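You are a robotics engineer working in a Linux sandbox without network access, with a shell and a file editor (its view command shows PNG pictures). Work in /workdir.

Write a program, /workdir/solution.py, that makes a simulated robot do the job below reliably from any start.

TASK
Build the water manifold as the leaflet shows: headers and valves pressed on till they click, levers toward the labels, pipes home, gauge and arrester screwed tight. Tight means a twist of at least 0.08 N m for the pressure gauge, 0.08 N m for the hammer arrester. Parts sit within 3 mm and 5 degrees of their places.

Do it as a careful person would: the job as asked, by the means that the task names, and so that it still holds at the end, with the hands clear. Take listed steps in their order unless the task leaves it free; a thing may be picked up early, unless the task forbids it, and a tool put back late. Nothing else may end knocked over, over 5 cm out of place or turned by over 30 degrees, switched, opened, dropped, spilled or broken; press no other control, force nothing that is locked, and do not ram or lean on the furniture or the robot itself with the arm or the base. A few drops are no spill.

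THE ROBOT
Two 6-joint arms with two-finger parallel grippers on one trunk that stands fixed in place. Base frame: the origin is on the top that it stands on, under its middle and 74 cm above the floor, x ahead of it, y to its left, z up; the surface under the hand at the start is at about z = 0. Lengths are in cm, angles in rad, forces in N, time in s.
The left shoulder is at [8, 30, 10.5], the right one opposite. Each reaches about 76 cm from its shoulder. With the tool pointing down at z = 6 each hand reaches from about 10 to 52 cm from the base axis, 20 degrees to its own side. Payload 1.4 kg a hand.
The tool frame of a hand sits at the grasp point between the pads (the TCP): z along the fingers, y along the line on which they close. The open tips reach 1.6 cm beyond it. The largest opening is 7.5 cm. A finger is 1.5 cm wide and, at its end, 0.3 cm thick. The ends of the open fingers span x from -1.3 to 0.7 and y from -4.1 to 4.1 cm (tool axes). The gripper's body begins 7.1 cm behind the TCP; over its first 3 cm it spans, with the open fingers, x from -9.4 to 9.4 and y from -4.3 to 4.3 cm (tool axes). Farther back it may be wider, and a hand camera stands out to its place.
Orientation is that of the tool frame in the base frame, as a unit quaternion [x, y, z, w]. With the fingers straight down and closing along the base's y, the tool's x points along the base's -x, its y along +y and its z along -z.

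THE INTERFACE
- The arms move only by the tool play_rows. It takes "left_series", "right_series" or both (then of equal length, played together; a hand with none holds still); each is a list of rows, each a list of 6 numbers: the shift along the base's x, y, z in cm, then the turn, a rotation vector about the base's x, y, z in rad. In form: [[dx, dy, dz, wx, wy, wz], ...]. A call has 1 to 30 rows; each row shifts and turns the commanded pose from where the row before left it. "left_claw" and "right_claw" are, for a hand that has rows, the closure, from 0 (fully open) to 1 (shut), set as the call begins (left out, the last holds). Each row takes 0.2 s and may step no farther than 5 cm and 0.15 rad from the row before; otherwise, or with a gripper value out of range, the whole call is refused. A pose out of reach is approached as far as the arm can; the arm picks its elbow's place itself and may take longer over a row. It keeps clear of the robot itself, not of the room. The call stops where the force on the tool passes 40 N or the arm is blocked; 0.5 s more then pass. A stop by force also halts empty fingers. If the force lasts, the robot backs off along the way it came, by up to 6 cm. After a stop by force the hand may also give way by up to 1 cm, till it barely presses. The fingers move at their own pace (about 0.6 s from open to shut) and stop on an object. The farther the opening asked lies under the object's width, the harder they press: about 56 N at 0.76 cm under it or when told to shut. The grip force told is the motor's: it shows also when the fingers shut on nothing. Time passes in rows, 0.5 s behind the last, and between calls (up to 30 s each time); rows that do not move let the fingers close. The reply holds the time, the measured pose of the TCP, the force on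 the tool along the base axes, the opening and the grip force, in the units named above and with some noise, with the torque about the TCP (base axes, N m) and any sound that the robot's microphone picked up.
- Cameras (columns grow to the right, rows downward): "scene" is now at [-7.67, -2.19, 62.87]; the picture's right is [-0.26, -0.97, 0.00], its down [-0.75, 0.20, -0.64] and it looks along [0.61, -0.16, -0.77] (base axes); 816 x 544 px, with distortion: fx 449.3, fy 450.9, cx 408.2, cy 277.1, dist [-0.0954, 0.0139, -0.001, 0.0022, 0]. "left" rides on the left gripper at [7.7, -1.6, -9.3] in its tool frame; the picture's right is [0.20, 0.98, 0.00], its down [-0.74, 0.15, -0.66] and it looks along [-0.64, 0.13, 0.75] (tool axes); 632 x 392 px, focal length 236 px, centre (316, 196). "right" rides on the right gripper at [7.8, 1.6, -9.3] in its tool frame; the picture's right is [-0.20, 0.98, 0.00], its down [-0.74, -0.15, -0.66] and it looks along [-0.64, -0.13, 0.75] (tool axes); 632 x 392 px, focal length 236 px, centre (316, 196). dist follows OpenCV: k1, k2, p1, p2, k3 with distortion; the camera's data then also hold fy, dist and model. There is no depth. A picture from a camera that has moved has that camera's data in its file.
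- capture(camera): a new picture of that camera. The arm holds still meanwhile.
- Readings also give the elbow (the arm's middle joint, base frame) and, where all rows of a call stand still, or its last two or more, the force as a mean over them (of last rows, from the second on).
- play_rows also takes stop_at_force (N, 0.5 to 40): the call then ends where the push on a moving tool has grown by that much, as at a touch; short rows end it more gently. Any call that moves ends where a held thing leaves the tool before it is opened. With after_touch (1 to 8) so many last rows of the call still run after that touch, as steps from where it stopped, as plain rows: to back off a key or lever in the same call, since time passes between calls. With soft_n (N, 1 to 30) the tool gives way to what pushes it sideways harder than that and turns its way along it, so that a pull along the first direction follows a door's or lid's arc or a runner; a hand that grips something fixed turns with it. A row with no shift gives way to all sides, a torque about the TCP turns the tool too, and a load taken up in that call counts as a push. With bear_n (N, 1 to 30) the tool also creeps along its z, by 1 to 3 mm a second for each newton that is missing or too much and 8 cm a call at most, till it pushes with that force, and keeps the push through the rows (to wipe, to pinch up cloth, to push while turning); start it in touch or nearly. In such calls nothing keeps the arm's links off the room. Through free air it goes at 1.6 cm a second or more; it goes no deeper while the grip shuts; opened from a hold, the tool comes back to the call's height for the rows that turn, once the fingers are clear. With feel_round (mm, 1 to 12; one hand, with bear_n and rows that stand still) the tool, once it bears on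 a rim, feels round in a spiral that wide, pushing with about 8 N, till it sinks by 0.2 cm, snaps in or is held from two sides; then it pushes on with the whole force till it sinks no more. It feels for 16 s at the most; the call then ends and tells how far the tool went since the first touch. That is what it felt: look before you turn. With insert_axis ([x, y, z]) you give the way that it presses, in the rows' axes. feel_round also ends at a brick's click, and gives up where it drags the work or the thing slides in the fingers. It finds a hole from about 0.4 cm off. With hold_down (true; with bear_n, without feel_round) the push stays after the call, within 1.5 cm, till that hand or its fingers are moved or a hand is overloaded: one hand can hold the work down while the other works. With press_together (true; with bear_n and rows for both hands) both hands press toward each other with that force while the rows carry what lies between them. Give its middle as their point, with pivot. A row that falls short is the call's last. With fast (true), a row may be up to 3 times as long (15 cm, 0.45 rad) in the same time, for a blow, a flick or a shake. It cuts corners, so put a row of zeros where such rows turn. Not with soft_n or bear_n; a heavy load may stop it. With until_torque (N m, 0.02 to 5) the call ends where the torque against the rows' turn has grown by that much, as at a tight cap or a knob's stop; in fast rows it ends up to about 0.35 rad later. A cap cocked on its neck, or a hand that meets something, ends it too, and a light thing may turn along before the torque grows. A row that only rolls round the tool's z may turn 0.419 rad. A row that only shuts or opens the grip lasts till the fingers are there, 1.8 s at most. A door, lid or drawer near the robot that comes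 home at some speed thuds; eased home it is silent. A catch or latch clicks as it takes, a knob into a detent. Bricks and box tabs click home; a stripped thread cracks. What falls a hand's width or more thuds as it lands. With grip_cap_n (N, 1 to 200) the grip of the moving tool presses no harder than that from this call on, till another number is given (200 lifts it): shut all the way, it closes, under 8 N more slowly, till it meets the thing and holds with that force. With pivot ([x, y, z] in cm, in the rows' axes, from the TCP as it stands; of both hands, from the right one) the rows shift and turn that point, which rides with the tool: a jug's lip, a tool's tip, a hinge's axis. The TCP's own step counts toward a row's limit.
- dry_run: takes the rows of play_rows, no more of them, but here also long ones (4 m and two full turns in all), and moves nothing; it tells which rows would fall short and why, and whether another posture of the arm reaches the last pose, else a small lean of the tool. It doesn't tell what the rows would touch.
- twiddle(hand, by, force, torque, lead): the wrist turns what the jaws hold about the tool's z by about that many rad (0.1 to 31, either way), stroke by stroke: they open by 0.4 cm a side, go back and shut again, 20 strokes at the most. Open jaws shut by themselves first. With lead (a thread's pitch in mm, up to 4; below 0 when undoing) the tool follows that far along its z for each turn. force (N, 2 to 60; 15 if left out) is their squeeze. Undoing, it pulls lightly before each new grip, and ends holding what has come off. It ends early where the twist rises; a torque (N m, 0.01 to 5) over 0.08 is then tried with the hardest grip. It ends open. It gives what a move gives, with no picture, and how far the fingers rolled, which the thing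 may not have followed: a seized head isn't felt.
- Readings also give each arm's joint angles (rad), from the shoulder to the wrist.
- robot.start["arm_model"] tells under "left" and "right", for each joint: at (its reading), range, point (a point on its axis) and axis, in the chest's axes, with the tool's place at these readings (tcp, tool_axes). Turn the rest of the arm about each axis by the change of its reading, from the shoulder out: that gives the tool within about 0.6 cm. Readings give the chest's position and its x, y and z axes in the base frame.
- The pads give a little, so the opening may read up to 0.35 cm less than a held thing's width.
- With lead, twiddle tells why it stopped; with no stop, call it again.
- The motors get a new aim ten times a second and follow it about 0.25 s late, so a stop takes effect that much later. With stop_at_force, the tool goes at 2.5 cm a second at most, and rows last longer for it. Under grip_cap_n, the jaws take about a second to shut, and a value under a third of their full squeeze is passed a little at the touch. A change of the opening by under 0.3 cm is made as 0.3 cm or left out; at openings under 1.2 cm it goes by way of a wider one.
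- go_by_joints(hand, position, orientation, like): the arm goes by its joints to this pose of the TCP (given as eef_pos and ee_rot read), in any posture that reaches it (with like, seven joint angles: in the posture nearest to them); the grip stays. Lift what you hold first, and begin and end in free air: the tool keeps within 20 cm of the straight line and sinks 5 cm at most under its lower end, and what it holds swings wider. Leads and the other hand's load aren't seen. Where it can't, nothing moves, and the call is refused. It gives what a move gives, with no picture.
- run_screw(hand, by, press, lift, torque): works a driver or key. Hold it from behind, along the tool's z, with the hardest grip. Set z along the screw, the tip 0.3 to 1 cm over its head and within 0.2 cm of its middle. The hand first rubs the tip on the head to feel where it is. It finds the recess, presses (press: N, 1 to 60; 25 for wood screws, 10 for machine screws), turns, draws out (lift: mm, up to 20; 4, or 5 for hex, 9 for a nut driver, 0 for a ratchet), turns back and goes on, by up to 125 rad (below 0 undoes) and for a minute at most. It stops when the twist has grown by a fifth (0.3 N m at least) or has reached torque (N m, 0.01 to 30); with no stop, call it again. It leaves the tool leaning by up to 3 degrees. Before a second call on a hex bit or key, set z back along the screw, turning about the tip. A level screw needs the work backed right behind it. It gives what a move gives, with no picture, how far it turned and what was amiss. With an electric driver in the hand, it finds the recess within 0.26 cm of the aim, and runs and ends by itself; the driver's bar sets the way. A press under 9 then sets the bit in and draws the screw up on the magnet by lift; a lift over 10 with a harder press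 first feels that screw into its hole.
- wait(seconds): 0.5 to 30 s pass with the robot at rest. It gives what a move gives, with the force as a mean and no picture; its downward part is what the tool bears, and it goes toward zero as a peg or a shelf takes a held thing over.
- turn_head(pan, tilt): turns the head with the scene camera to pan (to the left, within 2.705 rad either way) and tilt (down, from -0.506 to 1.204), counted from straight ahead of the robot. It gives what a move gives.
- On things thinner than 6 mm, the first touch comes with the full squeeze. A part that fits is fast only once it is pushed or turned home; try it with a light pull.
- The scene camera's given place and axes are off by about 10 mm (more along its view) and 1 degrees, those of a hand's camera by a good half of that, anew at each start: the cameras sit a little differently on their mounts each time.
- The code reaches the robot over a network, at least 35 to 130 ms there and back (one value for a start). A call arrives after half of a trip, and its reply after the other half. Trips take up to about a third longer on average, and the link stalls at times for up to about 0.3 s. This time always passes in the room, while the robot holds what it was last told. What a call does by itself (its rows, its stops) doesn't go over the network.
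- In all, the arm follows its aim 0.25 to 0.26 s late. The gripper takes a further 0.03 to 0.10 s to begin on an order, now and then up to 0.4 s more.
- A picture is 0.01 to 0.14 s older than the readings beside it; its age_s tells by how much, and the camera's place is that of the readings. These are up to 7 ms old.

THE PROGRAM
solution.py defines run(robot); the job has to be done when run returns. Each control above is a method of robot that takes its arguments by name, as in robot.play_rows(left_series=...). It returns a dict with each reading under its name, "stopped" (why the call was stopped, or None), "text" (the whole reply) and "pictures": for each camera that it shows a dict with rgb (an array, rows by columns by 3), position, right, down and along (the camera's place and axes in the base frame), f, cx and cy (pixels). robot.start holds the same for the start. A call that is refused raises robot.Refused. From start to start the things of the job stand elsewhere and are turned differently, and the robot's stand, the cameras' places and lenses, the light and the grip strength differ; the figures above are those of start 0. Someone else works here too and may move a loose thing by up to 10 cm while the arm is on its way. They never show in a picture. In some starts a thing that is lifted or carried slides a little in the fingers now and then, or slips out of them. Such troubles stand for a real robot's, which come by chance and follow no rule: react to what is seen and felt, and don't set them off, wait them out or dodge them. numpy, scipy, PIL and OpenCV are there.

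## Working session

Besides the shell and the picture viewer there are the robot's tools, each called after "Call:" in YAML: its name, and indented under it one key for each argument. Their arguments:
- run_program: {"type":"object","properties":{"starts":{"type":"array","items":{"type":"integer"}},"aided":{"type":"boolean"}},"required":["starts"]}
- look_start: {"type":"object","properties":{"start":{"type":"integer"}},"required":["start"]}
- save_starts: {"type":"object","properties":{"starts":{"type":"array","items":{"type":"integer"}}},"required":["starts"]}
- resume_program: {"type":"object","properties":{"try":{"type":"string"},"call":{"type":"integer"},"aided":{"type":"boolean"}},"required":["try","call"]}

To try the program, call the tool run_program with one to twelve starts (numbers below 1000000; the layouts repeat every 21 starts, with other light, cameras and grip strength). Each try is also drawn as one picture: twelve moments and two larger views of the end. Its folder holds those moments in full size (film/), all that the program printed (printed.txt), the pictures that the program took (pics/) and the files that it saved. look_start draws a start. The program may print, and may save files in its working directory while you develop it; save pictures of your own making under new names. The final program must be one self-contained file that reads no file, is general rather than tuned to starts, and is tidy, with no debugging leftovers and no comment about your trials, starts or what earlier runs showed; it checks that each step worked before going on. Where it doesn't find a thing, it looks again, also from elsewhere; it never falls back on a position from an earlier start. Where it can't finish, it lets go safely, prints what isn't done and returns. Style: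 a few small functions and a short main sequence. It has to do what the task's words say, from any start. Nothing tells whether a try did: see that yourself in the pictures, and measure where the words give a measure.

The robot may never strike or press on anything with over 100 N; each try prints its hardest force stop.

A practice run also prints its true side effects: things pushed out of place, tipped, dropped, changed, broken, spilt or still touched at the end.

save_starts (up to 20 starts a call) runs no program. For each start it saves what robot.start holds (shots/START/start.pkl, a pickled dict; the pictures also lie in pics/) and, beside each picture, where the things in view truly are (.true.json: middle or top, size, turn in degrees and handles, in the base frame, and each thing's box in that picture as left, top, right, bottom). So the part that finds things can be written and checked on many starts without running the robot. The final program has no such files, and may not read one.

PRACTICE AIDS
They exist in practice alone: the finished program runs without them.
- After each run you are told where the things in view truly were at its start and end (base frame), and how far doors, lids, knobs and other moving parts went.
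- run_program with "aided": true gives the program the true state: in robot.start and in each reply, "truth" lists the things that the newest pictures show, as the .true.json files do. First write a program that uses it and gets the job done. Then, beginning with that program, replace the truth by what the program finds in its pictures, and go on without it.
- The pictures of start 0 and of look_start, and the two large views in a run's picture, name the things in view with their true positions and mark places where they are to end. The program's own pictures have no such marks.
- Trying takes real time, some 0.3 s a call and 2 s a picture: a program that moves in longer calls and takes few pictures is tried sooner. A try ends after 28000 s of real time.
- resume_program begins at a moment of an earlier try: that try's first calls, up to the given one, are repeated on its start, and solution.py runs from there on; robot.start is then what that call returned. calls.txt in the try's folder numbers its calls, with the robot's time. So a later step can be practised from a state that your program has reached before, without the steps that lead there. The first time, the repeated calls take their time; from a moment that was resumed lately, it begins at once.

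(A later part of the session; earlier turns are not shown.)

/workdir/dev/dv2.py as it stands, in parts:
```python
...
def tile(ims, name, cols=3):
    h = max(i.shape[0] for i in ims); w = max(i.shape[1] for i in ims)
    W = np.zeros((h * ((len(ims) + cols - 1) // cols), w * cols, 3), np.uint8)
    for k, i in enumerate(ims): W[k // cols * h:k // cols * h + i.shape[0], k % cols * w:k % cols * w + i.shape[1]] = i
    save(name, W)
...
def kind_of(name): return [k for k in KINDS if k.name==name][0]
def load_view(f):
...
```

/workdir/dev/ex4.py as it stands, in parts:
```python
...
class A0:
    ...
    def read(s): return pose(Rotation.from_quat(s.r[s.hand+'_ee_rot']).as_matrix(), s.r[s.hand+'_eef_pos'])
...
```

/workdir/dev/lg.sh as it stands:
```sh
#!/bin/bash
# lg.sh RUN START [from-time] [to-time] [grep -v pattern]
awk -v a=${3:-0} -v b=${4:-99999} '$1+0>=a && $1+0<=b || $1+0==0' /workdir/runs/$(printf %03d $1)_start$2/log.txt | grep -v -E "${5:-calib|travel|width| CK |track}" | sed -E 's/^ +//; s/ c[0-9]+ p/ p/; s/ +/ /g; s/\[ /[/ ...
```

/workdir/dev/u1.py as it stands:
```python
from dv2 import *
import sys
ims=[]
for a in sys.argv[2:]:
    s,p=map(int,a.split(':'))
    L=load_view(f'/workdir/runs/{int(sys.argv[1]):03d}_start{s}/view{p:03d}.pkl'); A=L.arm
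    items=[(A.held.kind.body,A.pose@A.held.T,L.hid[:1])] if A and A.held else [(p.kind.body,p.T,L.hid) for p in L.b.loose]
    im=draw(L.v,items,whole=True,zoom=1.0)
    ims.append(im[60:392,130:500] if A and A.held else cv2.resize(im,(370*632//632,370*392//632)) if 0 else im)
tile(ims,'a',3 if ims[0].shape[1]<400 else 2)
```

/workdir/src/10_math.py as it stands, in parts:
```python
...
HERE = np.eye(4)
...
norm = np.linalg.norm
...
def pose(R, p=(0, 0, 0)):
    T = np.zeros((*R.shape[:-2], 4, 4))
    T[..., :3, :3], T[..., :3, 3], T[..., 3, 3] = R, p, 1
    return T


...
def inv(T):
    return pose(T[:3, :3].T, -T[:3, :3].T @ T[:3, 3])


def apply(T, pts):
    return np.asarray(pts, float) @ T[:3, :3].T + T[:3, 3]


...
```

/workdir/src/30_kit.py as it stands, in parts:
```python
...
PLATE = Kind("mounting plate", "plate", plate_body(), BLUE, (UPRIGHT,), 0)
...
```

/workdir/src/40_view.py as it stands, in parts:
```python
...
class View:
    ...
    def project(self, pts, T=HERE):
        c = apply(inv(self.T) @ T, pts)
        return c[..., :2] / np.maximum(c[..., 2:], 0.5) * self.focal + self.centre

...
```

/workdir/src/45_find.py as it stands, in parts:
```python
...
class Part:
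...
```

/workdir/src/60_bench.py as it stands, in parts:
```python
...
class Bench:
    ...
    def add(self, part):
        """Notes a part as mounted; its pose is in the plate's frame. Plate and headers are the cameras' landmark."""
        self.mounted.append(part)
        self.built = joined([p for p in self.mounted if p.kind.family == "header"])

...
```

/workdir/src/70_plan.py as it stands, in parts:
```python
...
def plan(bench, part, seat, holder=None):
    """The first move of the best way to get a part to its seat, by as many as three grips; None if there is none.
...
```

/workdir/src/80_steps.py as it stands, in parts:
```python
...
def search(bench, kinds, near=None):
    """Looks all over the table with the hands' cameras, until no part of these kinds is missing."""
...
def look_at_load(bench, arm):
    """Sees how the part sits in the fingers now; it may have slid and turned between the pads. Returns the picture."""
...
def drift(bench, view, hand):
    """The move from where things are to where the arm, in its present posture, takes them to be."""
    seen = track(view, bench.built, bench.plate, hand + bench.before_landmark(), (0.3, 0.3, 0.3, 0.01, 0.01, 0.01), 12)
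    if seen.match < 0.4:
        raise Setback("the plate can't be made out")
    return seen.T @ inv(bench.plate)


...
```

```bash
cd /workdir; cat dev/ex6.py | head -50; for f in runs/023_start*/log.txt; do s=${f#*start}; s=${s%/*}; echo -n "s$s: "; grep "robot's body" $f | awk '{t=int($1); if(t-l>40) printf "%d%s(", t, substr($6,1,1); l=t; if(t-m>40) printf ") "; m=t}'; echo; done; for sp in "4 320 332" "5 575 592" "6 372 388" "7 268 281" "8 358 372" "11 2825 2845"; do set -- $sp; echo "-- $1"; dev/lg.sh 23 $1 $2 $3 "calib|width| CK |track|load|lineup|settle" | cut -c1-150 | tail -7; done
```

```text
import pickle
def run(robot):
    rng=np.random.default_rng(0); out=[]
    L,R=arms=[Arm(robot,h) for h in SIDE]
    def go(a,q): a.follow([raised(a,a.q,10),raised(a,q,6),q])
    go(L,PARKED['left'])
    def probe(a,goal):
        P=np.linspace(a.q,goal,25); T=[a.aim]+[forward(a.hand,q) for q in P[1:]]
        r=robot.dry_run(**{a.hand+'_series':[step_between(A,B).tolist() for A,B in zip(T,T[1:])]})
        out.append((a.hand,P,[x.q for x in arms],a.width,r['text']))
    def sample(a,box):
        while True:
            p=box(); lean=rot(rng.uniform(0,55)*DEG*rot(rng.uniform(0,6.3)*EZ)[0])
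            q=inverse(a.hand,pose(lean@rot(rng.uniform(0,6.3)*EZ)@DOWN,p))
            if leeway(q)>0.05: return q
    go(R,inverse('right',pose(DOWN,(26,-30,16))))
    for w in (7.5,3.5):
        R.set_width(w)
        for i in range(120): probe(R,sample(R,lambda:(6,-30,rng.uniform(1.5,6))+rng.uniform(7,15)*rot(rng.uniform(-1.2,1.4)*EZ)[:,0]))
    for i in range(140): probe(R,sample(R,lambda:np.r_[rng.uniform(6,22),rng.uniform(-22,14),rng.uniform(1.5,14)]))
    for i in range(100): probe(R,sample(R,lambda:np.r_[rng.uniform(12,34),rng.uniform(12,34),rng.uniform(1.5,14)]))
    pickle.dump(out,open('dry.pkl','wb')); print(out[0][-1][-300:])
s1: 91r() 
s11: 98r() 2010r() 3024r() 
s12: 97r() 
s13: 
s16: 1483l() 
s2: 93r() 2049r() 2295r() 
s4: 96r() 
s5: 2205l() 
s6: 2211r() 2479r() 2894r() 3022r() 
s7: 
s8: 2192r() 2290l() 2512r() 
s9: 2007r() 2785r() 
-- 4
keep_at(bench, lambda: advance(bench, step), lambda: all(map(bench.done, step)), 16 * len(step))
~~~~~~~^^^^^^^^^^^^^
File "solution.py", line 1899, in advance
if step and _S.t - _S.last > 700: LOG('TIMEOUT'); raise KeyboardInterrupt
^^^^^^^^^^^^^^^^^^^^^^^
KeyboardInterrupt

-- 5
581.9 p66 press 28 [-0.27 0.37 0.73] [-0.14 1.39 -0.25] [-0.5, 1.0, 20.2] 2.80
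583.4 p66 press 32 [-0.37 0.51 0.51] [0.18 1.56 -0.26] [-0.1, 2.2, 24.1] 2.80
585.0 p66 press 35 [-0.4 0.66 0.15] [0.66 1.9 -0.22] [-1.0, 2.6, 25.0] 2.80
586.1 p66 say play_rows stopped in row 3 (left hand): the arm was blocked; the commanded pose is now the measured one
589.6 p66 SETBACK stopped in row 3 (left hand): the arm was blocked; the commanded pose is now the measured one
590.4 p67 held est-true [-0.18 0.02 -0.03] true [32.7, -9.0, 10.3] yaw -90.00 tilt 6
590.4 p67 PLAN cold water header [33.51 -9.15 10.27] left steps 2 h[0. -8.2 1.6] w2.8/4.8 tilt 15->9 to [23. 13. 1.] up1 cost 0.0
-- 6
377.4 p55 press 28 [-0.07 0.49 0.25] [-1.86 -0.29 -0.89] [-2.6, 2.7, 19.9] 2.81
379.0 p55 press 32 [-0.2 0.65 0.02] [-1.7 -0.13 -0.92] [-0.6, 0.8, 24.7] 2.81
380.7 p55 press 35 [-0.28 0.71 -0.56] [-1.92 -0.23 -0.98] [-1.9, 3.1, 24.4] 2.81
381.9 p55 say play_rows stopped in row 3 (left hand): the arm was blocked; the commanded pose is now the measured one
385.6 p55 SETBACK stopped in row 3 (left hand): the arm was blocked; the commanded pose is now the measured one
386.4 p56 held est-true [0.11 0.15 -0.04] true [32.7, -9.2, 9.6] yaw -90.00 tilt 6
386.4 p56 PLAN cold water header [33.35 -10.87 9.56] left steps 1 h[0. -8.2 1.6] w4.8/4.8 tilt 24->18 to [33. -3. 2.] up1 cost 0.0
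-- 7
270.9 p36 press 24 [-0.09 0.42 -0.51] [-0.02 -1.32 0.15] [-4.3, 2.3, 16.4] 2.82
272.5 p36 press 28 [-0.15 0.45 -0.62] [-0.18 -1.36 -0.01] [-2.3, 1.9, 21.4] 2.82
274.1 p36 press 32 [-0.32 0.61 -1.09] [0.15 -0.86 -0.04] [0.3, -1.2, 25.7] 2.82
275.3 p36 say play_rows stopped in row 3 (left hand): the arm was blocked (hand on something outside); the commanded pose is now the measured one
278.6 p36 SETBACK stopped in row 3 (left hand): the arm was blocked (hand on something outside); the commanded pose is now the measured one
279.3 p37 held est-true [0.07 0.2 0.1 ] true [42.8, -4.0, 8.0] yaw -90.00 tilt 0
279.3 p37 PLAN hot water header [42.4 -3.42 8.1 ] left steps 2 h[0. -2.8 1.6] w4.8/4.8 tilt 29->29 to [22. -2. 2.] up1 cost 0.0
-- 8
362.6 p44 press 28 [-0.49 0.29 0.4 ] [-1.51 0.86 -0.45] [-1.3, 0.8, 19.1] 2.80
364.2 p44 press 32 [-0.64 0.38 0.17] [-1.35 1. -0.63] [-2.5, 2.8, 22.8] 2.83
365.8 p44 press 35 [-0.75 0.46 -0.26] [-1.02 1.34 -0.58] [-0.2, 1.2, 25.9] 2.83
366.9 p44 say play_rows stopped in row 3 (left hand): the arm was blocked; the commanded pose is now the measured one
370.4 p44 SETBACK stopped in row 3 (left hand): the arm was blocked; the commanded pose is now the measured one
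371.2 p45 held est-true [0.01 0.04 0.03] true [32.9, -9.2, 10.2] yaw -90.00 tilt 6
371.2 p45 PLAN cold water header [34.73 -8.79 10.23] left steps 1 h[0. -8.2 1.6] w4.8/4.8 tilt 18->11 to [35. -1. 2.] up1 cost 0.0
-- 11
keep_at(bench, lambda: advance(bench, step), lambda: all(map(bench.done, step)), 16 * len(step))
~~~~~~~^^^^^^^^^^^^^
File "solution.py", line 1899, in advance
if step and _S.t - _S.last > 700: LOG('TIMEOUT'); raise KeyboardInterrupt
^^^^^^^^^^^^^^^^^^^^^^^
KeyboardInterrupt
```

```bash
cd /workdir; cat > dev/u6.py <<'E'
import re,sys,glob
for f in sorted(glob.glob('runs/%03d_start*/log.txt'%int(sys.argv[1])),key=lambda f:int(f.split('start')[1].split('/')[0])):
    s=f.split('start')[1].split('/')[0]; plan=None; pr=[]
    for l in open(f):
        m=re.search(r'PLAN (\w+) water header .*\] (\w+) steps (\d) h\[(.*?)\] .*tilt \d+->(\d+)',l)
        if m: plan=m.groups(); pr=[]
        elif 'PLAN' in l: plan=None
        m=re.search(r' press (\d+) \[(.*?)\] \[.*?\] \[(.*?)\]',l)
        if m: pr.append('%s:%.0f/%.1f'%(m.group(1),float(m.group(3).split(',')[2]),float(m.group(2).split()[2])))
        if 'heard: snap' in l: pr.append('SNAP')
        if 'pop' in l: pr.append('POP')
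        if plan and pr and ('SETBACK' in l or 'DONE' in l): print(s,plan[0],plan[1],'y'+plan[3].split()[1],'t'+plan[4],' '.join(pr[-6:]),'OK' if 'DONE' in l else 'FAIL'); pr=[]
E
python3 dev/u6.py 23
```

```text
1 hot left y-2.8 t27 20:14/-0.5 SNAP 24:17/-0.8 28:22/-0.9 POP SNAP OK
1 cold left y-8.2 t18 10:4/-0.0 15:9/-0.1 20:12/-0.2 SNAP 24:15/-0.4 28:20/-0.5 OK
2 hot right y-5.5 t9 10:5/0.1 15:9/-0.1 20:13/-0.2 SNAP 24:16/-0.3 28:22/-0.6 OK
2 cold left y-8.2 t18 10:6/0.1 15:9/0.1 20:11/-0.1 SNAP 24:17/-0.3 28:21/-0.4 OK
4 hot left y-2.8 t27 10:4/-0.1 15:9/-0.2 20:14/-0.4 24:17/-0.5 28:22/-0.8 32:26/-1.3 FAIL
4 hot left y-2.8 t30 10:6/0.0 15:11/-0.2 20:13/-0.5 24:19/-0.6 28:22/-0.8 32:24/-1.4 FAIL
4 hot left y-2.8 t29 10:4/-0.1 15:10/-0.2 20:14/-0.4 24:19/-0.5 28:22/-0.7 32:26/-1.2 FAIL
4 hot right y-2.8 t8 20:15/0.2 SNAP 24:19/0.0 28:20/-0.1 32:24/-0.2 35:27/-0.8 OK
4 cold left y-8.2 t17 10:3/-0.1 15:8/-0.2 20:12/-0.4 SNAP 24:16/-0.5 28:20/-0.6 OK
5 hot right y-2.8 t25 20:14/-0.1 24:18/-0.3 28:20/-0.4 32:23/-0.6 35:26/-1.2 38:27/-1.3 OK
5 cold left y-8.2 t18 15:6/1.0 20:12/0.8 24:16/0.8 28:20/0.7 32:24/0.5 35:25/0.1 FAIL
5 cold right y-8.2 t1 10:4/0.0 15:7/-0.0 20:10/-0.0 SNAP 24:16/-0.1 28:20/-0.2 OK
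6 hot left y-2.8 t27 10:5/-0.2 15:8/-0.3 SNAP 20:12/-0.5 24:18/-0.7 OK
6 cold left y-8.2 t17 15:6/0.6 20:12/0.5 24:16/0.4 28:20/0.2 32:25/0.0 35:24/-0.6 FAIL
6 cold left y-8.2 t18 15:7/-0.3 20:13/-0.4 24:18/-0.5 28:20/-0.6 32:24/-0.8 35:25/-1.3 FAIL
6 cold right y-8.2 t0 10:4/0.1 15:8/0.0 SNAP 20:11/-0.1 24:16/-0.2 OK
7 hot left y-2.8 t27 10:5/-0.1 15:9/-0.2 20:13/-0.4 24:16/-0.5 28:21/-0.6 32:26/-1.1 FAIL
7 hot right y-2.8 t8 20:14/-0.3 SNAP 24:17/-0.5 28:20/-0.6 32:21/-0.8 35:24/-1.0 OK
7 cold left y-8.2 t18 10:4/-0.1 15:11/-0.1 20:13/-0.2 SNAP 24:18/-0.3 28:20/-0.3 OK
8 hot right y-5.5 t19 10:4/-0.0 15:8/-0.1 20:14/-0.4 SNAP 24:18/-0.6 28:22/-0.8 OK
8 cold left y-8.2 t18 15:6/0.8 20:12/0.7 24:15/0.5 28:19/0.4 32:23/0.2 35:26/-0.3 FAIL
8 cold left y-8.2 t11 15:7/0.9 20:10/0.7 24:17/0.5 28:21/0.4 32:22/0.1 35:25/-0.2 FAIL
8 cold left y-8.2 t17 15:9/0.7 20:10/0.5 24:16/0.3 28:20/0.2 32:24/-0.0 35:25/-0.6 FAIL
8 cold left y-8.2 t18 10:4/0.0 15:8/-0.1 20:13/-0.2 SNAP 24:14/-0.5 28:20/-0.6 OK
9 hot right y-5.5 t0 10:6/0.2 15:10/0.1 20:15/0.0 SNAP 24:18/-0.1 28:21/-0.1 OK
9 cold left y-8.2 t18 10:3/-0.2 15:8/-0.4 20:13/-0.5 SNAP 24:16/-0.7 28:21/-0.8 OK
11 hot left y-2.8 t27 10:5/0.0 15:10/-0.1 SNAP 20:15/-0.3 24:16/-0.4 OK
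11 cold left y-5.5 t18 10:3/0.0 15:6/-0.0 20:12/-0.1 SNAP 24:15/-0.2 28:18/-0.3 OK
12 hot right y-2.8 t18 SNAP 24:18/0.1 28:22/0.1 32:25/-0.1 35:24/-0.6 38:28/-0.7 OK
12 cold left y-8.2 t18 10:5/0.0 15:10/-0.1 SNAP 20:14/-0.2 24:16/-0.3 OK
13 hot left y-2.8 t28 10:5/0.1 15:7/-0.2 SNAP 20:16/-0.3 24:20/-0.4 OK
13 cold left y-8.2 t17 10:3/-0.1 15:9/-0.2 20:12/-0.3 SNAP 24:17/-0.5 28:21/-0.5 OK
16 hot left y-2.8 t37 10:4/-0.2 15:8/-0.4 20:13/-0.6 SNAP 24:18/-0.8 28:22/-1.1 OK
16 cold left y-8.2 t17 10:5/-0.2 15:10/-0.2 20:14/-0.3 SNAP 24:16/-0.6 28:21/-0.7 OK
```

```bash
cd /workdir; for s in 9 13 8 12 11 6; do echo -n "s$s: "; grep "DONE.*valve" runs/023_start$s/log.txt | sed -E 's/^ *([0-9]+)\.[0-9] .*true \[([^]]*)\] yaw ([-0-9]+).*/\1:(\2) \3;/' | tr -d '\n'; echo; done; cat > dev/u7.py <<'E'
from dv2 import *
for s in map(int,sys.argv[2:]):
    last={}
    for f in sorted(glob.glob(f'/workdir/runs/{int(sys.argv[1]):03d}_start{s}/view*.pkl')):
        D=pickle.load(open(f,'rb'))
        for t in D['truth'] or []:
            c=t['centre']
            if 'valve' in t['name'] and abs(c[2]-8.6)<0.25 and t['tilt']<4 and min(abs(c[0]-32.3),abs(c[0]-42.3))<0.5:
                key=(round(c[0]/10),round((c[1]+1.2)/5.5))
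                if key in last and abs(last[key][0]-t['yaw'])>2.5: print(s,key,'yaw',last[key],'->',t['yaw'],f[-7:-4],round(D['t']))
                last[key]=(t['yaw'],f[-7:-4],round(D['t']))
E
cd dev; python3 u7.py 23 2 5 6 8 9 11 12 13 16
```

```text
s9: 1394:(42.2, -1.2, 8.6) -91;1982:(42.2, -6.7, 8.6) -89;2216:(32.3, -0.9, 8.6) -115;2494:(32.3, -6.7, 8.6) -90;2767:(32.3, -12.2, 8.6) -90;
s13: 1144:(42.3, -1.2, 8.6) -90;1407:(42.3, -6.5, 8.6) -116;1608:(32.3, -1.2, 8.6) -90;1762:(32.3, -6.6, 8.6) -89;1959:(32.3, -12.2, 8.6) -89;2167:(32.3, -17.7, 8.6) -89;
s8: 1551:(42.3, -1.2, 8.6) -88;1765:(42.2, -6.7, 8.6) -88;1979:(32.2, -1.2, 8.6) -92;2137:(32.2, -6.7, 8.6) -88;2480:(32.2, -12.2, 8.6) -87;2747:(32.2, -17.7, 8.6) -85;
s12: 1468:(42.2, -1.2, 8.6) -90;1988:(42.3, -6.7, 8.6) -90;2139:(32.2, -1.2, 8.6) -90;2586:(32.2, -6.7, 8.6) -90;2722:(32.2, -12.2, 8.6) -91;2922:(32.2, -17.7, 8.6) -88;
s11: 1250:(42.3, -1.2, 8.6) -91;1712:(42.3, -6.7, 8.6) -88;1887:(32.3, -1.2, 8.6) -90;2191:(32.3, -6.6, 8.6) -94;2433:(32.3, -12.2, 8.6) -92;2731:(32.2, -17.7, 8.6) -91;
s6: 1511:(42.2, -1.3, 8.6) -87;2150:(42.2, -6.8, 8.6) -87;2323:(32.2, -1.2, 8.6) -89;2584:(32.2, -6.7, 8.6) -89;2758:(32.2, -12.2, 8.6) -88;3193:(32.2, -17.7, 8.6) -88;
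```

```bash
cd /workdir; grep -v "^[A-Za-z ]*[A-Za-z~K]" /dev/null; L(){ dev/lg.sh "$@" | grep -E "^[0-9]" | cut -c1-150; }; L 23 9 2075 2217 "calib|width| CK |track|settle|travel|press " | head -42; echo; L 23 13 1330 1408 "calib|width| CK |track|settle|travel|press " | head -14;  echo; L 23 8 2700 2748 "calib|width| CK |track|settle|travel|press " | tail -12
```

```text
2086.1 p147 load [0.53, 0.55, 0.56, 0.09] 4 0.53 121 [-0.04 0.02 0.03|-0.2 0.5 0.2]
2086.1 p147 held est-true [-0.02 -0.07 0.3 ] true [35.4, -33.8, 5.5] yaw -52.00 tilt 90
2086.1 p147 PLAN blue lever valve [36.71 -34.47 5.8 ] right steps 2 h[-0.5 0.1 3.9] w5.4/5.4 tilt 37->54 to [24. 4. 1.] up1 cost 0.0
2104.5 p148 load [0.62, 0.51, 0.55, 0.45] 4 0.62 123 [-0.03 -0.01 0.03|0.1 -0.5 -0.2]
2104.5 p148 held est-true [-0.04 -0. 0.03] true [22.5, 4.8, 7.5] yaw 153.00 tilt 1
2117.6 p148 PLAN blue lever valve [24.22 4.49 4.3 ] left steps 1 h[0. 0. 5.4] w4.3/4.3 tilt 18->18 to [34. -2. 5.] up1 cost 0.4
2148.8 p149 pre 0.63 [-0.19 -0.25 -0.06] [-0.31 0.38 -2.09]
2162.9 p150 load [0.49, 0.48, 0.37, 0.24] 4 0.49 148 [0.04 -0.05 0.02|0.3 0.2 -0.3]
2162.9 p150 held est-true [-0.28 -0.07 0.01] true [22.9, 4.7, 8.1] yaw 153.00 tilt 0
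2162.9 p150 PLAN blue lever valve [24.24 4.12 8.11] left steps 1 h[0. 0. 5.4] w4.3/4.3 tilt 18->18 to [34. -2. 5.] up1 cost 0.0
2177.5 p151 load [0.39, 0.39, 0.22, 0.28] 20 0.39 146 [0.02 0.01 -0.03|-0.0 0.1 0.2]
2177.5 p151 held est-true [0.14 0.05 0.06] true [31.9, -1.4, 12.4] yaw -117.00 tilt 1
2183.4 p152 load [0.44, 0.45, 0.25, 0.17] 20 0.44 145 [0.00 0.01 0.01|-0.2 0.0 -0.0]
2183.4 p152 held est-true [0.01 -0.02 -0.07] true [32.4, -0.9, 11.3] yaw -115.00 tilt 1
2183.4 p152 lineup [0.1 0.06 -0.05] [0.04 0.09 0.45]
2187.8 p153 load [0.45, 0.46, 0.32, 0.2] 4 0.45 146 [-0.01 -0.00 0.00|0.0 -0.1 -0.0]
2187.8 p153 held est-true [0.06 -0.01 -0.08] true [32.4, -0.9, 11.6] yaw -115.00 tilt 1
2187.8 p153 lineup [0.16 0.04 0.26] [-0.34 -0.45 0.21]
2191.7 p154 load [0.47, 0.45, 0.28, 0.17] 4 0.47 146 [0.02 0.01 -0.01|-0.1 0.1 0.0]
2191.7 p154 held est-true [-0.03 -0.03 0.03] true [32.4, -0.9, 11.2] yaw -116.00 tilt 1
2191.7 p154 lineup [0.06 0.07 -0.06] [0.19 0.15 0.17]
2201.0 p155 load [0.53, 0.48, 0.33, 0.16] 4 0.53 145 [-0.03 -0.03 -0.00|0.2 -0.2 -0.2]
2201.0 p155 held est-true [-0.05 -0.06 -0.05] true [32.3, -0.9, 10.1] yaw -116.00 tilt 1
2201.0 p155 down [-0.03 0.03 1.52] [-0.53 -0.24 0.12] [0.3, -0.9, -1.7]
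2208.7 p155 say play_rows heard: snap
2211.4 p156 load [0.48, 0.51, 0.27, 0.22] 4 0.48 149 [0.05 0.01 -0.04|-0.1 0.6 0.1]
2211.4 p156 held est-true [-0.06 -0.02 0. ] true [32.3, -0.9, 8.6] yaw -115.00 tilt 1
2211.4 p156 unloaded 0.08 [2.2, -3.7, 3.8]
2216.3 p157 seen [0.62, 0.63, 0.48] [0.01 -0.00 0.04|-0.8 -0.3 -0.2]
2216.3 p157 DONE blue lever valve true-seat [0.03 0.3 0.02] true [32.3, -0.9, 8.6] yaw -115.00 tilt 1 [5.2, 12.1]

1332.3 p95 pre 0.48 [-0.23 0. 0.19] [0.43 0.54 2.08]
1345.2 p96 load [0.37, 0.38, 0.25, 0.16] 20 0.37 169 [0.03 -0.01 0.00|0.0 -0.1 -0.1]
1345.2 p96 held est-true [0.36 0.08 0.16] true [22.4, 5.1, 8.5] yaw 35.00 tilt 0
1345.2 p96 PLAN red lever valve [22.28 5. 8.66] right steps 1 h[0. 0. 5.4] w4.3/4.3 tilt 19->18 to [42. -7. 5.] up1 cost 0.0
1366.6 p97 load [0.47, 0.49, 0.31, 0.2] 4 0.47 166 [-0.01 0.00 0.04|0.5 0.5 1.2]
1366.6 p97 held est-true [0.07 -0.54 -0.14] true [42.2, -5.8, 12.4] yaw -115.00 tilt 1
1371.8 p98 load [0.44, 0.44, 0.29, 0.31] 20 0.44 165 [-0.01 0.00 0.01|-0.0 0.0 -0.0]
1371.8 p98 held est-true [0.04 -0.51 0.02] true [42.5, -6.4, 10.9] yaw -115.00 tilt 0
1371.8 p98 lineup [0.18 0.12 -0.43] [-0.06 0.35 0.06]
1375.8 p99 load [0.44, 0.44, 0.29, 0.31] 20 0.44 166 [-0.01 0.00 0.00|-0.1 -0.1 -0.1]
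1375.8 p99 held est-true [0. -0.48 -0.05] true [42.5, -6.4, 11.4] yaw -115.00 tilt 1
1375.8 p99 lineup [0.21 0.07 0.02] [0.24 -0.13 0.11]
1379.8 p100 load [0.45, 0.45, 0.29, 0.3] 4 0.45 163 [0.01 -0.00 -0.01|0.1 0.0 0.1]
1379.8 p100 held est-true [-0.05 -0.45 0.02] true [42.5, -6.5, 11.5] yaw -116.00 tilt 1

2722.9 p207 load [0.64, 0.58, 0.21, 0.4] 4 0.64 159 [0.00 -0.00 -0.00|0.0 0.0 0.1]
2722.9 p207 held est-true [-0.1 -0.16 -0.01] true [32.3, -17.6, 11.3] yaw -86.00 tilt 1
2722.9 p207 lineup [0.04 0.06 0.02] [0.33 -0.1 0.02]
2731.8 p208 load [0.54, 0.47, 0.19, 0.33] 4 0.54 161 [-0.05 -0.02 0.04|0.1 -0.3 -0.3]
2731.8 p208 held est-true [-0.04 -0.16 -0.09] true [32.1, -17.7, 10.0] yaw -86.00 tilt 1
2731.8 p208 down [-0.07 -0.12 1.41] [0.24 -0.3 0.11] [-0.2, 0.1, 1.1]
2740.4 p208 say play_rows heard: snap
2743.2 p209 load [0.51, 0.5, 0.31, 0.35] 4 0.51 162 [0.14 -0.00 -0.15|0.0 1.3 0.0]
2743.2 p209 held est-true [-0.11 -0.19 0. ] true [32.2, -17.7, 8.6] yaw -85.00 tilt 0
2743.2 p209 unloaded 0.09 [-2.1, 1.4, 3.3]
2747.5 p210 seen [0.91, 0.91, 0.53] [-0.02 -0.04 0.05|0.1 0.3 3.3]
2747.5 p210 DONE blue lever valve true-seat [-0.07 0. 0.02] true [32.2, -17.7, 8.6] yaw -85.00 tilt 0 [5.2, 12.0]
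```

```bash
cd /workdir; grep -h "DONE.*valve" runs/023_start11/log.txt runs/023_start6/log.txt | awk '{print $3, $(NF-5)}' | tr '\n' ' '; cd dev; python3 u1.py 23 13:98 9:153 8:207 11:155 6:104 13:85
```

```text
p86 yaw p115 yaw p127 yaw p148 yaw p164 yaw p189 yaw p121 yaw p150 yaw p164 yaw p179 yaw p192 yaw p222 yaw 
```

View /workdir/v/a.png

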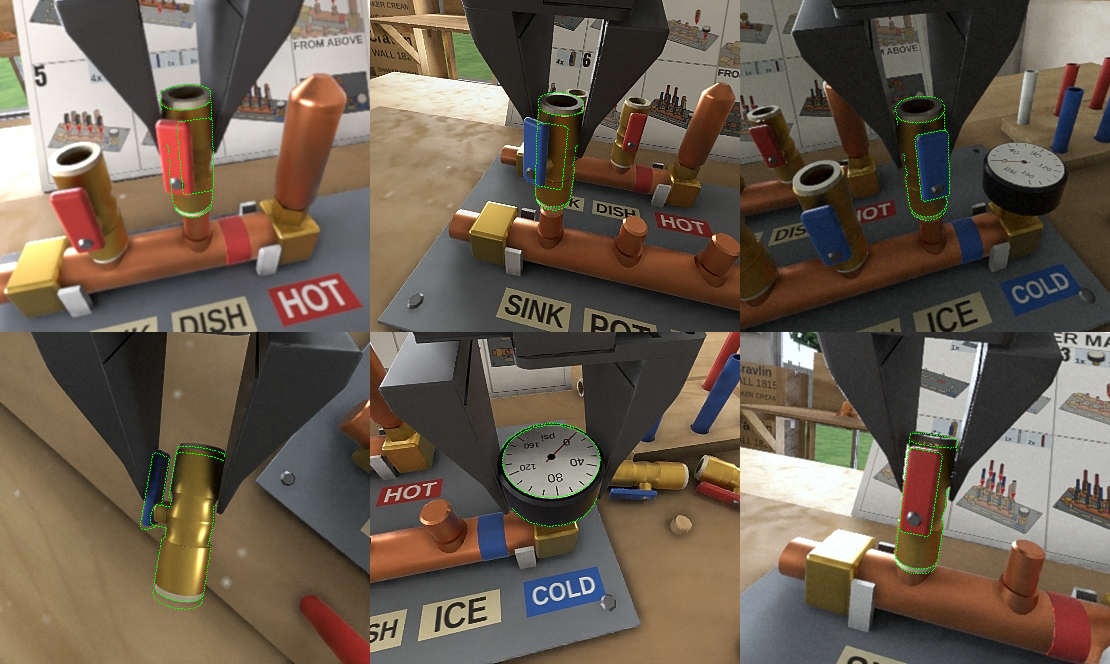

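```bash
cd /workdir; L(){ dev/lg.sh "$@" | grep -E "^[0-9]" | cut -c1-140; }; L 23 16 2380 2500 "calib|width| CK |track|settle|travel|press |load" | awk '/held est/{h=$0;next} {if($3=="down")print h; print}' | head -24; echo; L 23 2 2440 2560 "calib|width| CK |settle|travel|load|lineup" | tail -26; echo;  L 23 11 2800 2875 "calib|width| CK |track|load" | tail -16
```

```text
2391.2 p168 PLAN red plastic pipe [48.44 -41.24 9.57] right steps 1 h[0. 0. 5.6] w3.6/3.6 tilt 38->38 to [43. -1. 10.] up1 cost 0.0
2404.6 p170 lineup [0.1 -0.15 0.41] [0.05 -0.21 -0.14]
2407.7 p171 lineup [-0. -0.27 0.18] [-0.35 -0.58 -0.14]
2410.8 p172 lineup [0.05 0.04 -0.13] [-0.02 0.11 -0.17]
2419.4 p173 held est-true [0.4 -0.21 -0.32] true [42.5, -1.2, 16.5] yaw -86.00 tilt 1
2419.4 p173 down [0.02 -0. 1.77] [1.04 -0.49 0.06] [-0.9, -0.5, 2.0]
2425.5 p175 lineup [-0.31 0.11 -0.31] [0.1 0.47 0.06]
2428.6 p176 lineup [0.1 0.08 0.24] [-0.02 -0.48 -0.14]
2437.1 p177 held est-true [0.44 -0.3 -0.28] true [42.3, -1.1, 16.5] yaw -85.00 tilt 2
2437.1 p177 down [-0.24 0.03 1.81] [0.98 0.58 0.01] [0.1, 0.5, 2.4]
2443.4 p179 lineup [0.11 0.06 0.22] [0.14 -0.06 -0.1 ]
2446.5 p180 lineup [-0.36 -0.09 -0.21] [0.06 1.1 0.01]
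2449.6 p181 lineup [-0.02 -0.16 0. ] [-0.12 -0.6 -0.07]
2452.6 p182 lineup [-0.08 0.02 0.1 ] [0.02 -0.05 -0.05]
2461.2 p183 held est-true [0.45 -0.3 -0.34] true [42.6, -1.0, 16.5] yaw -85.00 tilt 2
2461.2 p183 down [0.13 0.16 1.72] [1.12 -0.45 -0.07] [-0.1, 1.3, 3.6]
2467.3 p185 lineup [-0.18 0.01 -0.11] [0.02 0.28 -0.11]
2470.4 p186 lineup [0.13 0.06 0.17] [-0.14 -0.63 0.07]
2473.6 p187 lineup [-0.23 -0.01 -0.29] [0.07 0.88 -0.11]
2476.7 p188 lineup [0.21 -0.05 0.21] [-0.02 -0.92 -0.09]
2479.7 p189 lineup [-0.07 0.13 -0.44] [-0.41 0.97 0.08]
2482.9 p190 lineup [0.04 -0.11 0.32] [0.01 -0.75 -0.01]
2491.4 p191 held est-true [0.42 -0.33 -0.29] true [42.1, -1.1, 16.5] yaw -84.00 tilt 2
2491.4 p191 down [-0.41 -0. 1.8 ] [1.1 0.31 -0.05] [1.2, 1.2, 3.3]

2493.9 p177 track 43 m 0.94 n 32 [0.13 -0.05 0.06|0.0 -0.1 -0.2]
2497.1 p178 held est-true [0.02 -0.13 0.02] true [42.9, -1.1, 17.0] yaw 37.00 tilt 1
2497.1 p178 track 43 m 0.94 n 31 [0.13 -0.03 0.06|0.0 -0.0 -0.1]
2505.6 p179 held est-true [0.12 -0.15 0.07] true [42.8, -1.2, 15.4] yaw 37.00 tilt 1
2505.6 p179 track 43 m 0.95 n 57 [0.19 -0.02 0.00|-0.0 0.1 -0.3]
2505.6 p179 down [-0.12 -0.09 1.14] [0.2 -0.2 0.19] [0.5, 0.8, 0.8]
2509.1 p179 press 10 [-0.26 -0.09 -0.16] [0.17 0.35 0.31] [0.8, 1.1, 8.8] 1.42
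2510.7 p179 press 15 [-0.4 -0.17 -0.34] [0.37 0.14 0.26] [-1.0, -1.3, 12.3] 1.42
2512.3 p179 press 20 [-0.39 -0.13 -0.47] [0.77 0.02 0.25] [-1.6, -0.7, 17.4] 1.42
2513.9 p179 press 24 [-0.56 -0.18 -0.91] [0.65 0.33 0.37] [1.4, 1.2, 20.3] 1.42
2515.3 p180 held est-true [0.19 -0.06 0.06] true [42.8, -1.2, 14.3] yaw 38.00 tilt 0
2515.3 p180 track 43 m 0.96 n 75 [0.16 -0.02 -0.00|-0.0 0.2 -0.3]
2519.5 p181 track 43 m 0.00 n 0 [0.00 0.00 0.00|0.0 0.0 0.0]
2519.5 p181 SETBACK the plate can't be made out
2519.5 p181 PLAN red plastic pipe [48.27 -47.66 5.42] right steps 1 h[0. 0. 5.6] w3.1/3.6 tilt 36->36 to [44. -2. 10.] up1 cost 0.8
2529.1 p182 track 1 m 0.92 n 77 [0.21 -0.25 -0.11|-2.0 -1.1 -0.2]
2529.1 p182 pre 0.92 [0.11 -0.06 -0.1 ] [-1.98 -1.07 -0.16]
2539.1 p183 held est-true [-0.13 -0.3 0.18] true [48.1, -47.2, 9.3] yaw -93.00 tilt 1
2539.1 p183 PLAN red plastic pipe [48.48 -47.98 9.48] right steps 1 h[0. 0. 5.6] w3.6/3.6 tilt 36->35 to [44. -2. 10.] up1 cost 0.0
2547.7 p184 held est-true [-0.15 0.12 0.03] true [43.6, -1.8, 19.4] yaw -96.00 tilt 3
2547.7 p184 track 43 m 0.00 n 0 [0.00 0.00 0.00|0.0 0.0 0.0]
2551.1 p184 SETBACK the plate can't be made out
2551.9 p185 held est-true [-0.03 -0.05 0.01] true [43.7, -1.7, 23.6] yaw -96.00 tilt 3
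2551.9 p185 PLAN red plastic pipe [44.84 -2.17 23.61] right steps 1 h[0. 0. 5.6] w1.6/3.6 tilt 38->36 to [44. -2. 10.] up1 cost 0.0
2556.1 p186 held est-true [-0.11 0.11 -0.1 ] true [43.7, -1.5, 19.0] yaw -126.00 tilt 2
2556.1 p186 track 43 m 0.95 n 22 [-0.08 0.11 -0.11|0.0 0.1 -0.1]

2833.6 p200 settle right miss [-0.45 -0.29 -1.25|-1.9 1.9 0.0] F [0.2, 0.1, 26.8] tare 0.74
2833.6 p200 press 32 [-0.75 -0.44 -1.35] [-1.85 1.29 0.18] [0.2, 0.1, 26.8] 1.43
2835.0 p201 held est-true [-0.63 -0.16 0.3 ] true [42.8, -1.3, 14.3] yaw -128.00 tilt 1
2837.6 p201 say play_rows stopped in row 7 (right hand): the arm was blocked; the commanded pose is now the measured one
2841.6 p201 SETBACK stopped in row 7 (right hand): the arm was blocked; the commanded pose is now the measured one
2842.5 p202 held est-true [0.27 -0.32 0.03] true [42.8, -1.2, 18.5] yaw -128.00 tilt 1
2842.5 p202 PLAN red plastic pipe [44.29 -2.03 18.53] right steps 2 h[0. 0. 5.6] w3.6/3.6 tilt 35->15 to [24. -20. 1.] up1 cost 0.0
2852.0 p202 travel right [23.57 -20.03 9.65] miss [-0.33 -0.21 -0.04|-0.7 0.1 -0.5]
2852.0 p203 held est-true [0.07 -0.17 -0.02] true [22.5, -20.2, 9.4] yaw -38.00 tilt 21
2856.6 p203 settle right miss [-0.27 -0.04 0.04|-0.1 0.1 0.2] F [-0.8, 0.7, 2.3] tare 0.74
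2859.1 p203 settle right miss [-0.24 -0.05 0.05|-0.1 0.1 0.0] F [-0.7, 0.5, 1.2] tare 0.74
2861.5 p203 settle right miss [-0.19 -0.03 0.05|-0.1 0.1 0.2] F [1.9, 0.4, 3.0] tare 0.74
2865.3 p203 PLAN red plastic pipe [23.66 -20.33 5.4 ] right steps 1 h[0. 0. 5.6] w3.6/3.6 tilt 36->36 to [44. -2. 10.] up1 cost 0.7
2872.7 p203 travel right [23.38 -20.26 10.12] miss [-0.28 -0.16 -0.05|-0.9 0.4 -0.6]
2872.7 p204 pre 0.23 [0.27 0.14 0. ] [0.47 1.57 -0.2 ]
2872.7 p204 SETBACK the red plastic pipe isn't where it was
```

```bash
cd /workdir; for s in 2 5 6 8 11 12 13; do grep -A8 -m1 "PLAN white" runs/023_start$s/log.txt | grep -E " pre " | sed -E "s/^ +/s$s /; s/ +/ /g"; done; cat > dev/u8.py <<'E'
from dv2 import *
import re
ims=[]
for s in (2,5,6,8,11,12,13):
    L=open(f'/workdir/runs/023_start{s}/log.txt').read(); i=L.index('PLAN white'); 
    if s==6: i=L.index('PLAN white',L.rindex('DONE blue plastic'))
    p=int(re.search(r'p(\d+)\s+pre ',L[i:]).group(1))
    for q in (p,p+1,p+3):
        X=load_view(f'/workdir/runs/023_start{s}/view{q:03d}.pkl'); im=np.uint8(X.v.rgb)[::-1,::-1]
        c=int(632-X.v.project(apply(X.arm.pose,[0,0,0]))[0])
        ims.append(im[100:392,c-70:c+70])
tile(ims[0::3]+ims[1::3]+ims[2::3],'a',7)
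E
cd dev; python3 u8.py
```

```text
2847.6 c1160 p225 pre 0.85 [-0.31 -0.14 -0.52] [-0.46 -0.25 0.18]
3021.4 c1243 p254 pre 1.00 [-0.09 -0.45 0. ] [-0.02 -0.14 0.4 ]
3241.6 c1361 p274 pre 0.84 [-0.09 0.05 -0.06] [-0.14 0.26 -0.01]
3542.3 c1417 p327 pre 0.70 [-0.55 -0.04 -0.66] [-0.11 -0.47 0.31]
2602.8 c1029 p214 pre 0.79 [-0.29 -0.29 -0.6 ] [-0.01 -0.38 -0.25]
```

View /workdir/v/a.png

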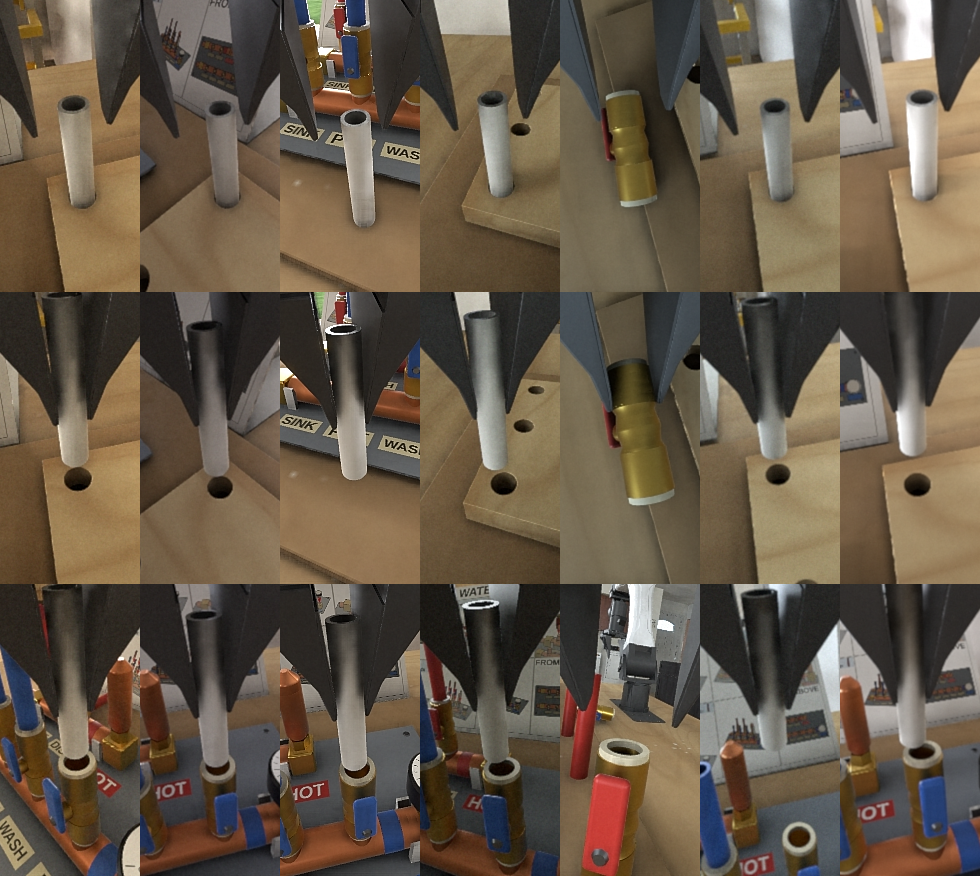

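```bash
cd /workdir; cp -r src src_bak2; cat dev/ed.py; cat > dev/ev5.py <<'E'
"""in-hand + drift evaluation on saved episodes: ev5.py family [colour]"""
from dv2 import *
import dv2
from multiprocessing import Pool
dv2.LOG=lambda *a:None; dv2.err=lambda *a:''
eps=pickle.load(open('eps23.pkl','rb'))
def one(e):
    K=kind_of(e['name']); out=[]; H=anchor=e['H0']; 
    # the grip-time pose, redone with the present pre-grip fit
    f0=e['rows'][0]['f']; fp=f0[:-7]+'%03d.pkl'%(e['rows'][0]['p']-1)
    pre=PRE.get((e['s'],e['rows'][0]['p']))
    if pre is not None: H=anchor=e['H0']@pre
    for r in e['rows'][:NV]:
        L=load_view(r['f']); A=L.arm; b=L.b
        b.built=PLATE.body; m=b.mounted; b.mounted=[]
        for p in m: b.add(p)
        A.held=Part(K,H); A.anchor=anchor
        dv2.hand_view=lambda bench,arm:(L.v,L.hid)
        view,hand,sure=dv2.look_at_load(b,A); H,anchor=A.held.T,A.anchor
        t=r['true']; c=np.array(t['centre'])
        if min(abs(c[0]-32.8),abs(c[0]-42.8))>1.5 or abs(c[1]+11)>15 or c[2]<6: continue
        try: D=dv2.drift(b,view,hand)
        except Setback: D=HERE*np.nan
        T=inv(L.W)@inv(D)@A.pose@H
        tl=np.degrees(np.arccos(abs(T[2,2]))); tt=min(t['tilt'],180-t['tilt'])
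        yaw=(np.degrees(np.arctan2(T[1,0],T[0,0]))-90-t['yaw']+180)%360-180 if K.family in('valve','header') else 0
        out.append(np.r_[apply(T,K.body.mid)-c,tl-tt,yaw,sure,r['p']])
    return e['s'],e['name'],np.array(out)
if __name__=='__main__':
    NV=int(os.environ.get('NV',4)); PRE=pickle.load(open('pre23.pkl','rb')) if os.path.exists('pre23.pkl') and not os.environ.get('NOPRE') else {}
    sel=[e for e in eps if sys.argv[1] in e['name'] and len(e['rows'])>=4]
    with Pool(2) as P: R=[r for r in P.map(one,sel) if len(r[2])]
    A=np.vstack([r[2] for r in R]); print(len(R),'episodes; nan',np.isnan(A[:,0]).sum(),'unsure',(A[:,5]==0).sum()); A=A[~np.isnan(A[:,0])]
    print('mean',A[:,:5].mean(0).round(2),'sd',A[:,:5].std(0).round(2),'p95',np.percentile(abs(A[:,:5]),95,axis=0).round(2))
    for s,n,a in R:
        k=np.nanargmax(np.nan_to_num(norm(a[:,:2],axis=1)+abs(a[:,3:5]).max(1)/10,nan=9))
        if not (norm(a[k,:2])<0.25 and abs(a[k,3:5]).max()<2.5 and abs(a[k,2])<.35): print(s,n[:9],'p%d'%a[k,6],a[k,:6].round(2))
E
cd dev; time python3 ev5.py pipe; time python3 ev5.py valve
```

```text
def sub(f,a,b,n=1):
    s=open(f).read(); assert a in s,(f,a); open(f,'w').write(s.replace(a,b) if n==0 else s.replace(a,b,n))
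def between(f,a,b,new):
    s=open(f).read(); i=s.index(a); j=s.index(b,i) if b else len(s); open(f,'w').write(s[:i]+new+s[j:])
47 episodes; nan 2 unsure 2
mean [ 0.15 -0.03 -0.1  -1.29  0.  ] sd [0.28 0.12 0.17 3.8  0.  ] p95 [ 0.78  0.28  0.43 12.34  0.  ]
11 red plast p194 [-0.28 -0.04 -0.04  1.07  0.    1.  ]
11 blue plas p255 [-0.25 -0.24  0.19  1.62  0.    1.  ]
11 white pla p276 [-0.08 -0.03  0.46 -6.61  0.    1.  ]
12 red plast p254 [ 0.25 -0.09 -0.03 -2.78  0.    1.  ]
12 blue plas p265 [ 0.14  0.08 -0.1   2.95  0.    1.  ]
12 blue plas p275 [ 0.28  0.03 -0.1  -1.98  0.    1.  ]
12 blue plas p286 [ 0.35 -0.05 -0.43 -0.74  0.    1.  ]
12 white pla p330 [  0.7   -0.    -0.18 -15.77   0.     1.  ]
12 white pla p366 [-0.78  0.35  0.34 -6.64  0.    1.  ]
13 white pla p216 [  0.95  -0.01  -0.05 -13.33   0.     1.  ]
16 red plast p171 [ 0.45 -0.13 -0.17 -0.32  0.    1.  ]
2 red plast p184 [nan nan nan nan  0.  1.]
2 white pla p229 [ 0.28  0.48 -0.27 -5.82  0.    1.  ]
5 red plast p201 [ 0.27 -0.18 -0.09 -4.63  0.    1.  ]
5 red plast p221 [ 0.24 -0.09 -0.26 -0.52  0.    1.  ]
5 blue plas p237 [ 0.26  0.03 -0.12 -2.77  0.    1.  ]
5 white pla p258 [ 1.34 -0.16 -0.79  9.96  0.    1.  ]
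6 red plast p239 [ 0.25 -0.07 -0.24 -0.53  0.    1.  ]
8 blue plas p249 [ 0.36 -0.03 -0.1  -1.55  0.    1.  ]
8 blue plas p257 [ 0.34 -0.   -0.31 -0.64  0.    1.  ]
8 blue plas p269 [ 0.31 -0.11 -0.07 -1.82  0.    1.  ]
8 white pla p278 [  1.02   0.35  -0.16 -12.29   0.     1.  ]
54 episodes; nan 0 unsure 0
mean [ 0.01 -0.03 -0.01 -0.27  0.48] sd [0.07 0.06 0.05 0.57 5.05] p95 [0.14 0.11 0.1  1.01 3.67]
11 blue leve p143 [ 0.02  0.08 -0.01 -0.56  3.23  1.  ]
13 red lever p99 [-0.03 -0.24 -0.05 -0.73 25.11  1.  ]
6 red lever p118 [ 0.01 -0.05  0.01 -0.42 -3.67  1.  ]
6 red lever p145 [-0.1  -0.05 -0.02 -0.45 -2.77  1.  ]
8 blue leve p186 [ 0.09 -0.07 -0.   -0.53 -3.1   1.  ]
8 blue leve p205 [ 0.09 -0.07  0.02 -0.1  -3.56  1.  ]
9 blue leve p151 [-0.   -0.26  0.06 -0.11 25.82  1.  ]
real	0m51.559s
user	1m39.222s
sys	0m0.524s

real	1m9.778s
user	2m13.109s
sys	0m1.325s
```

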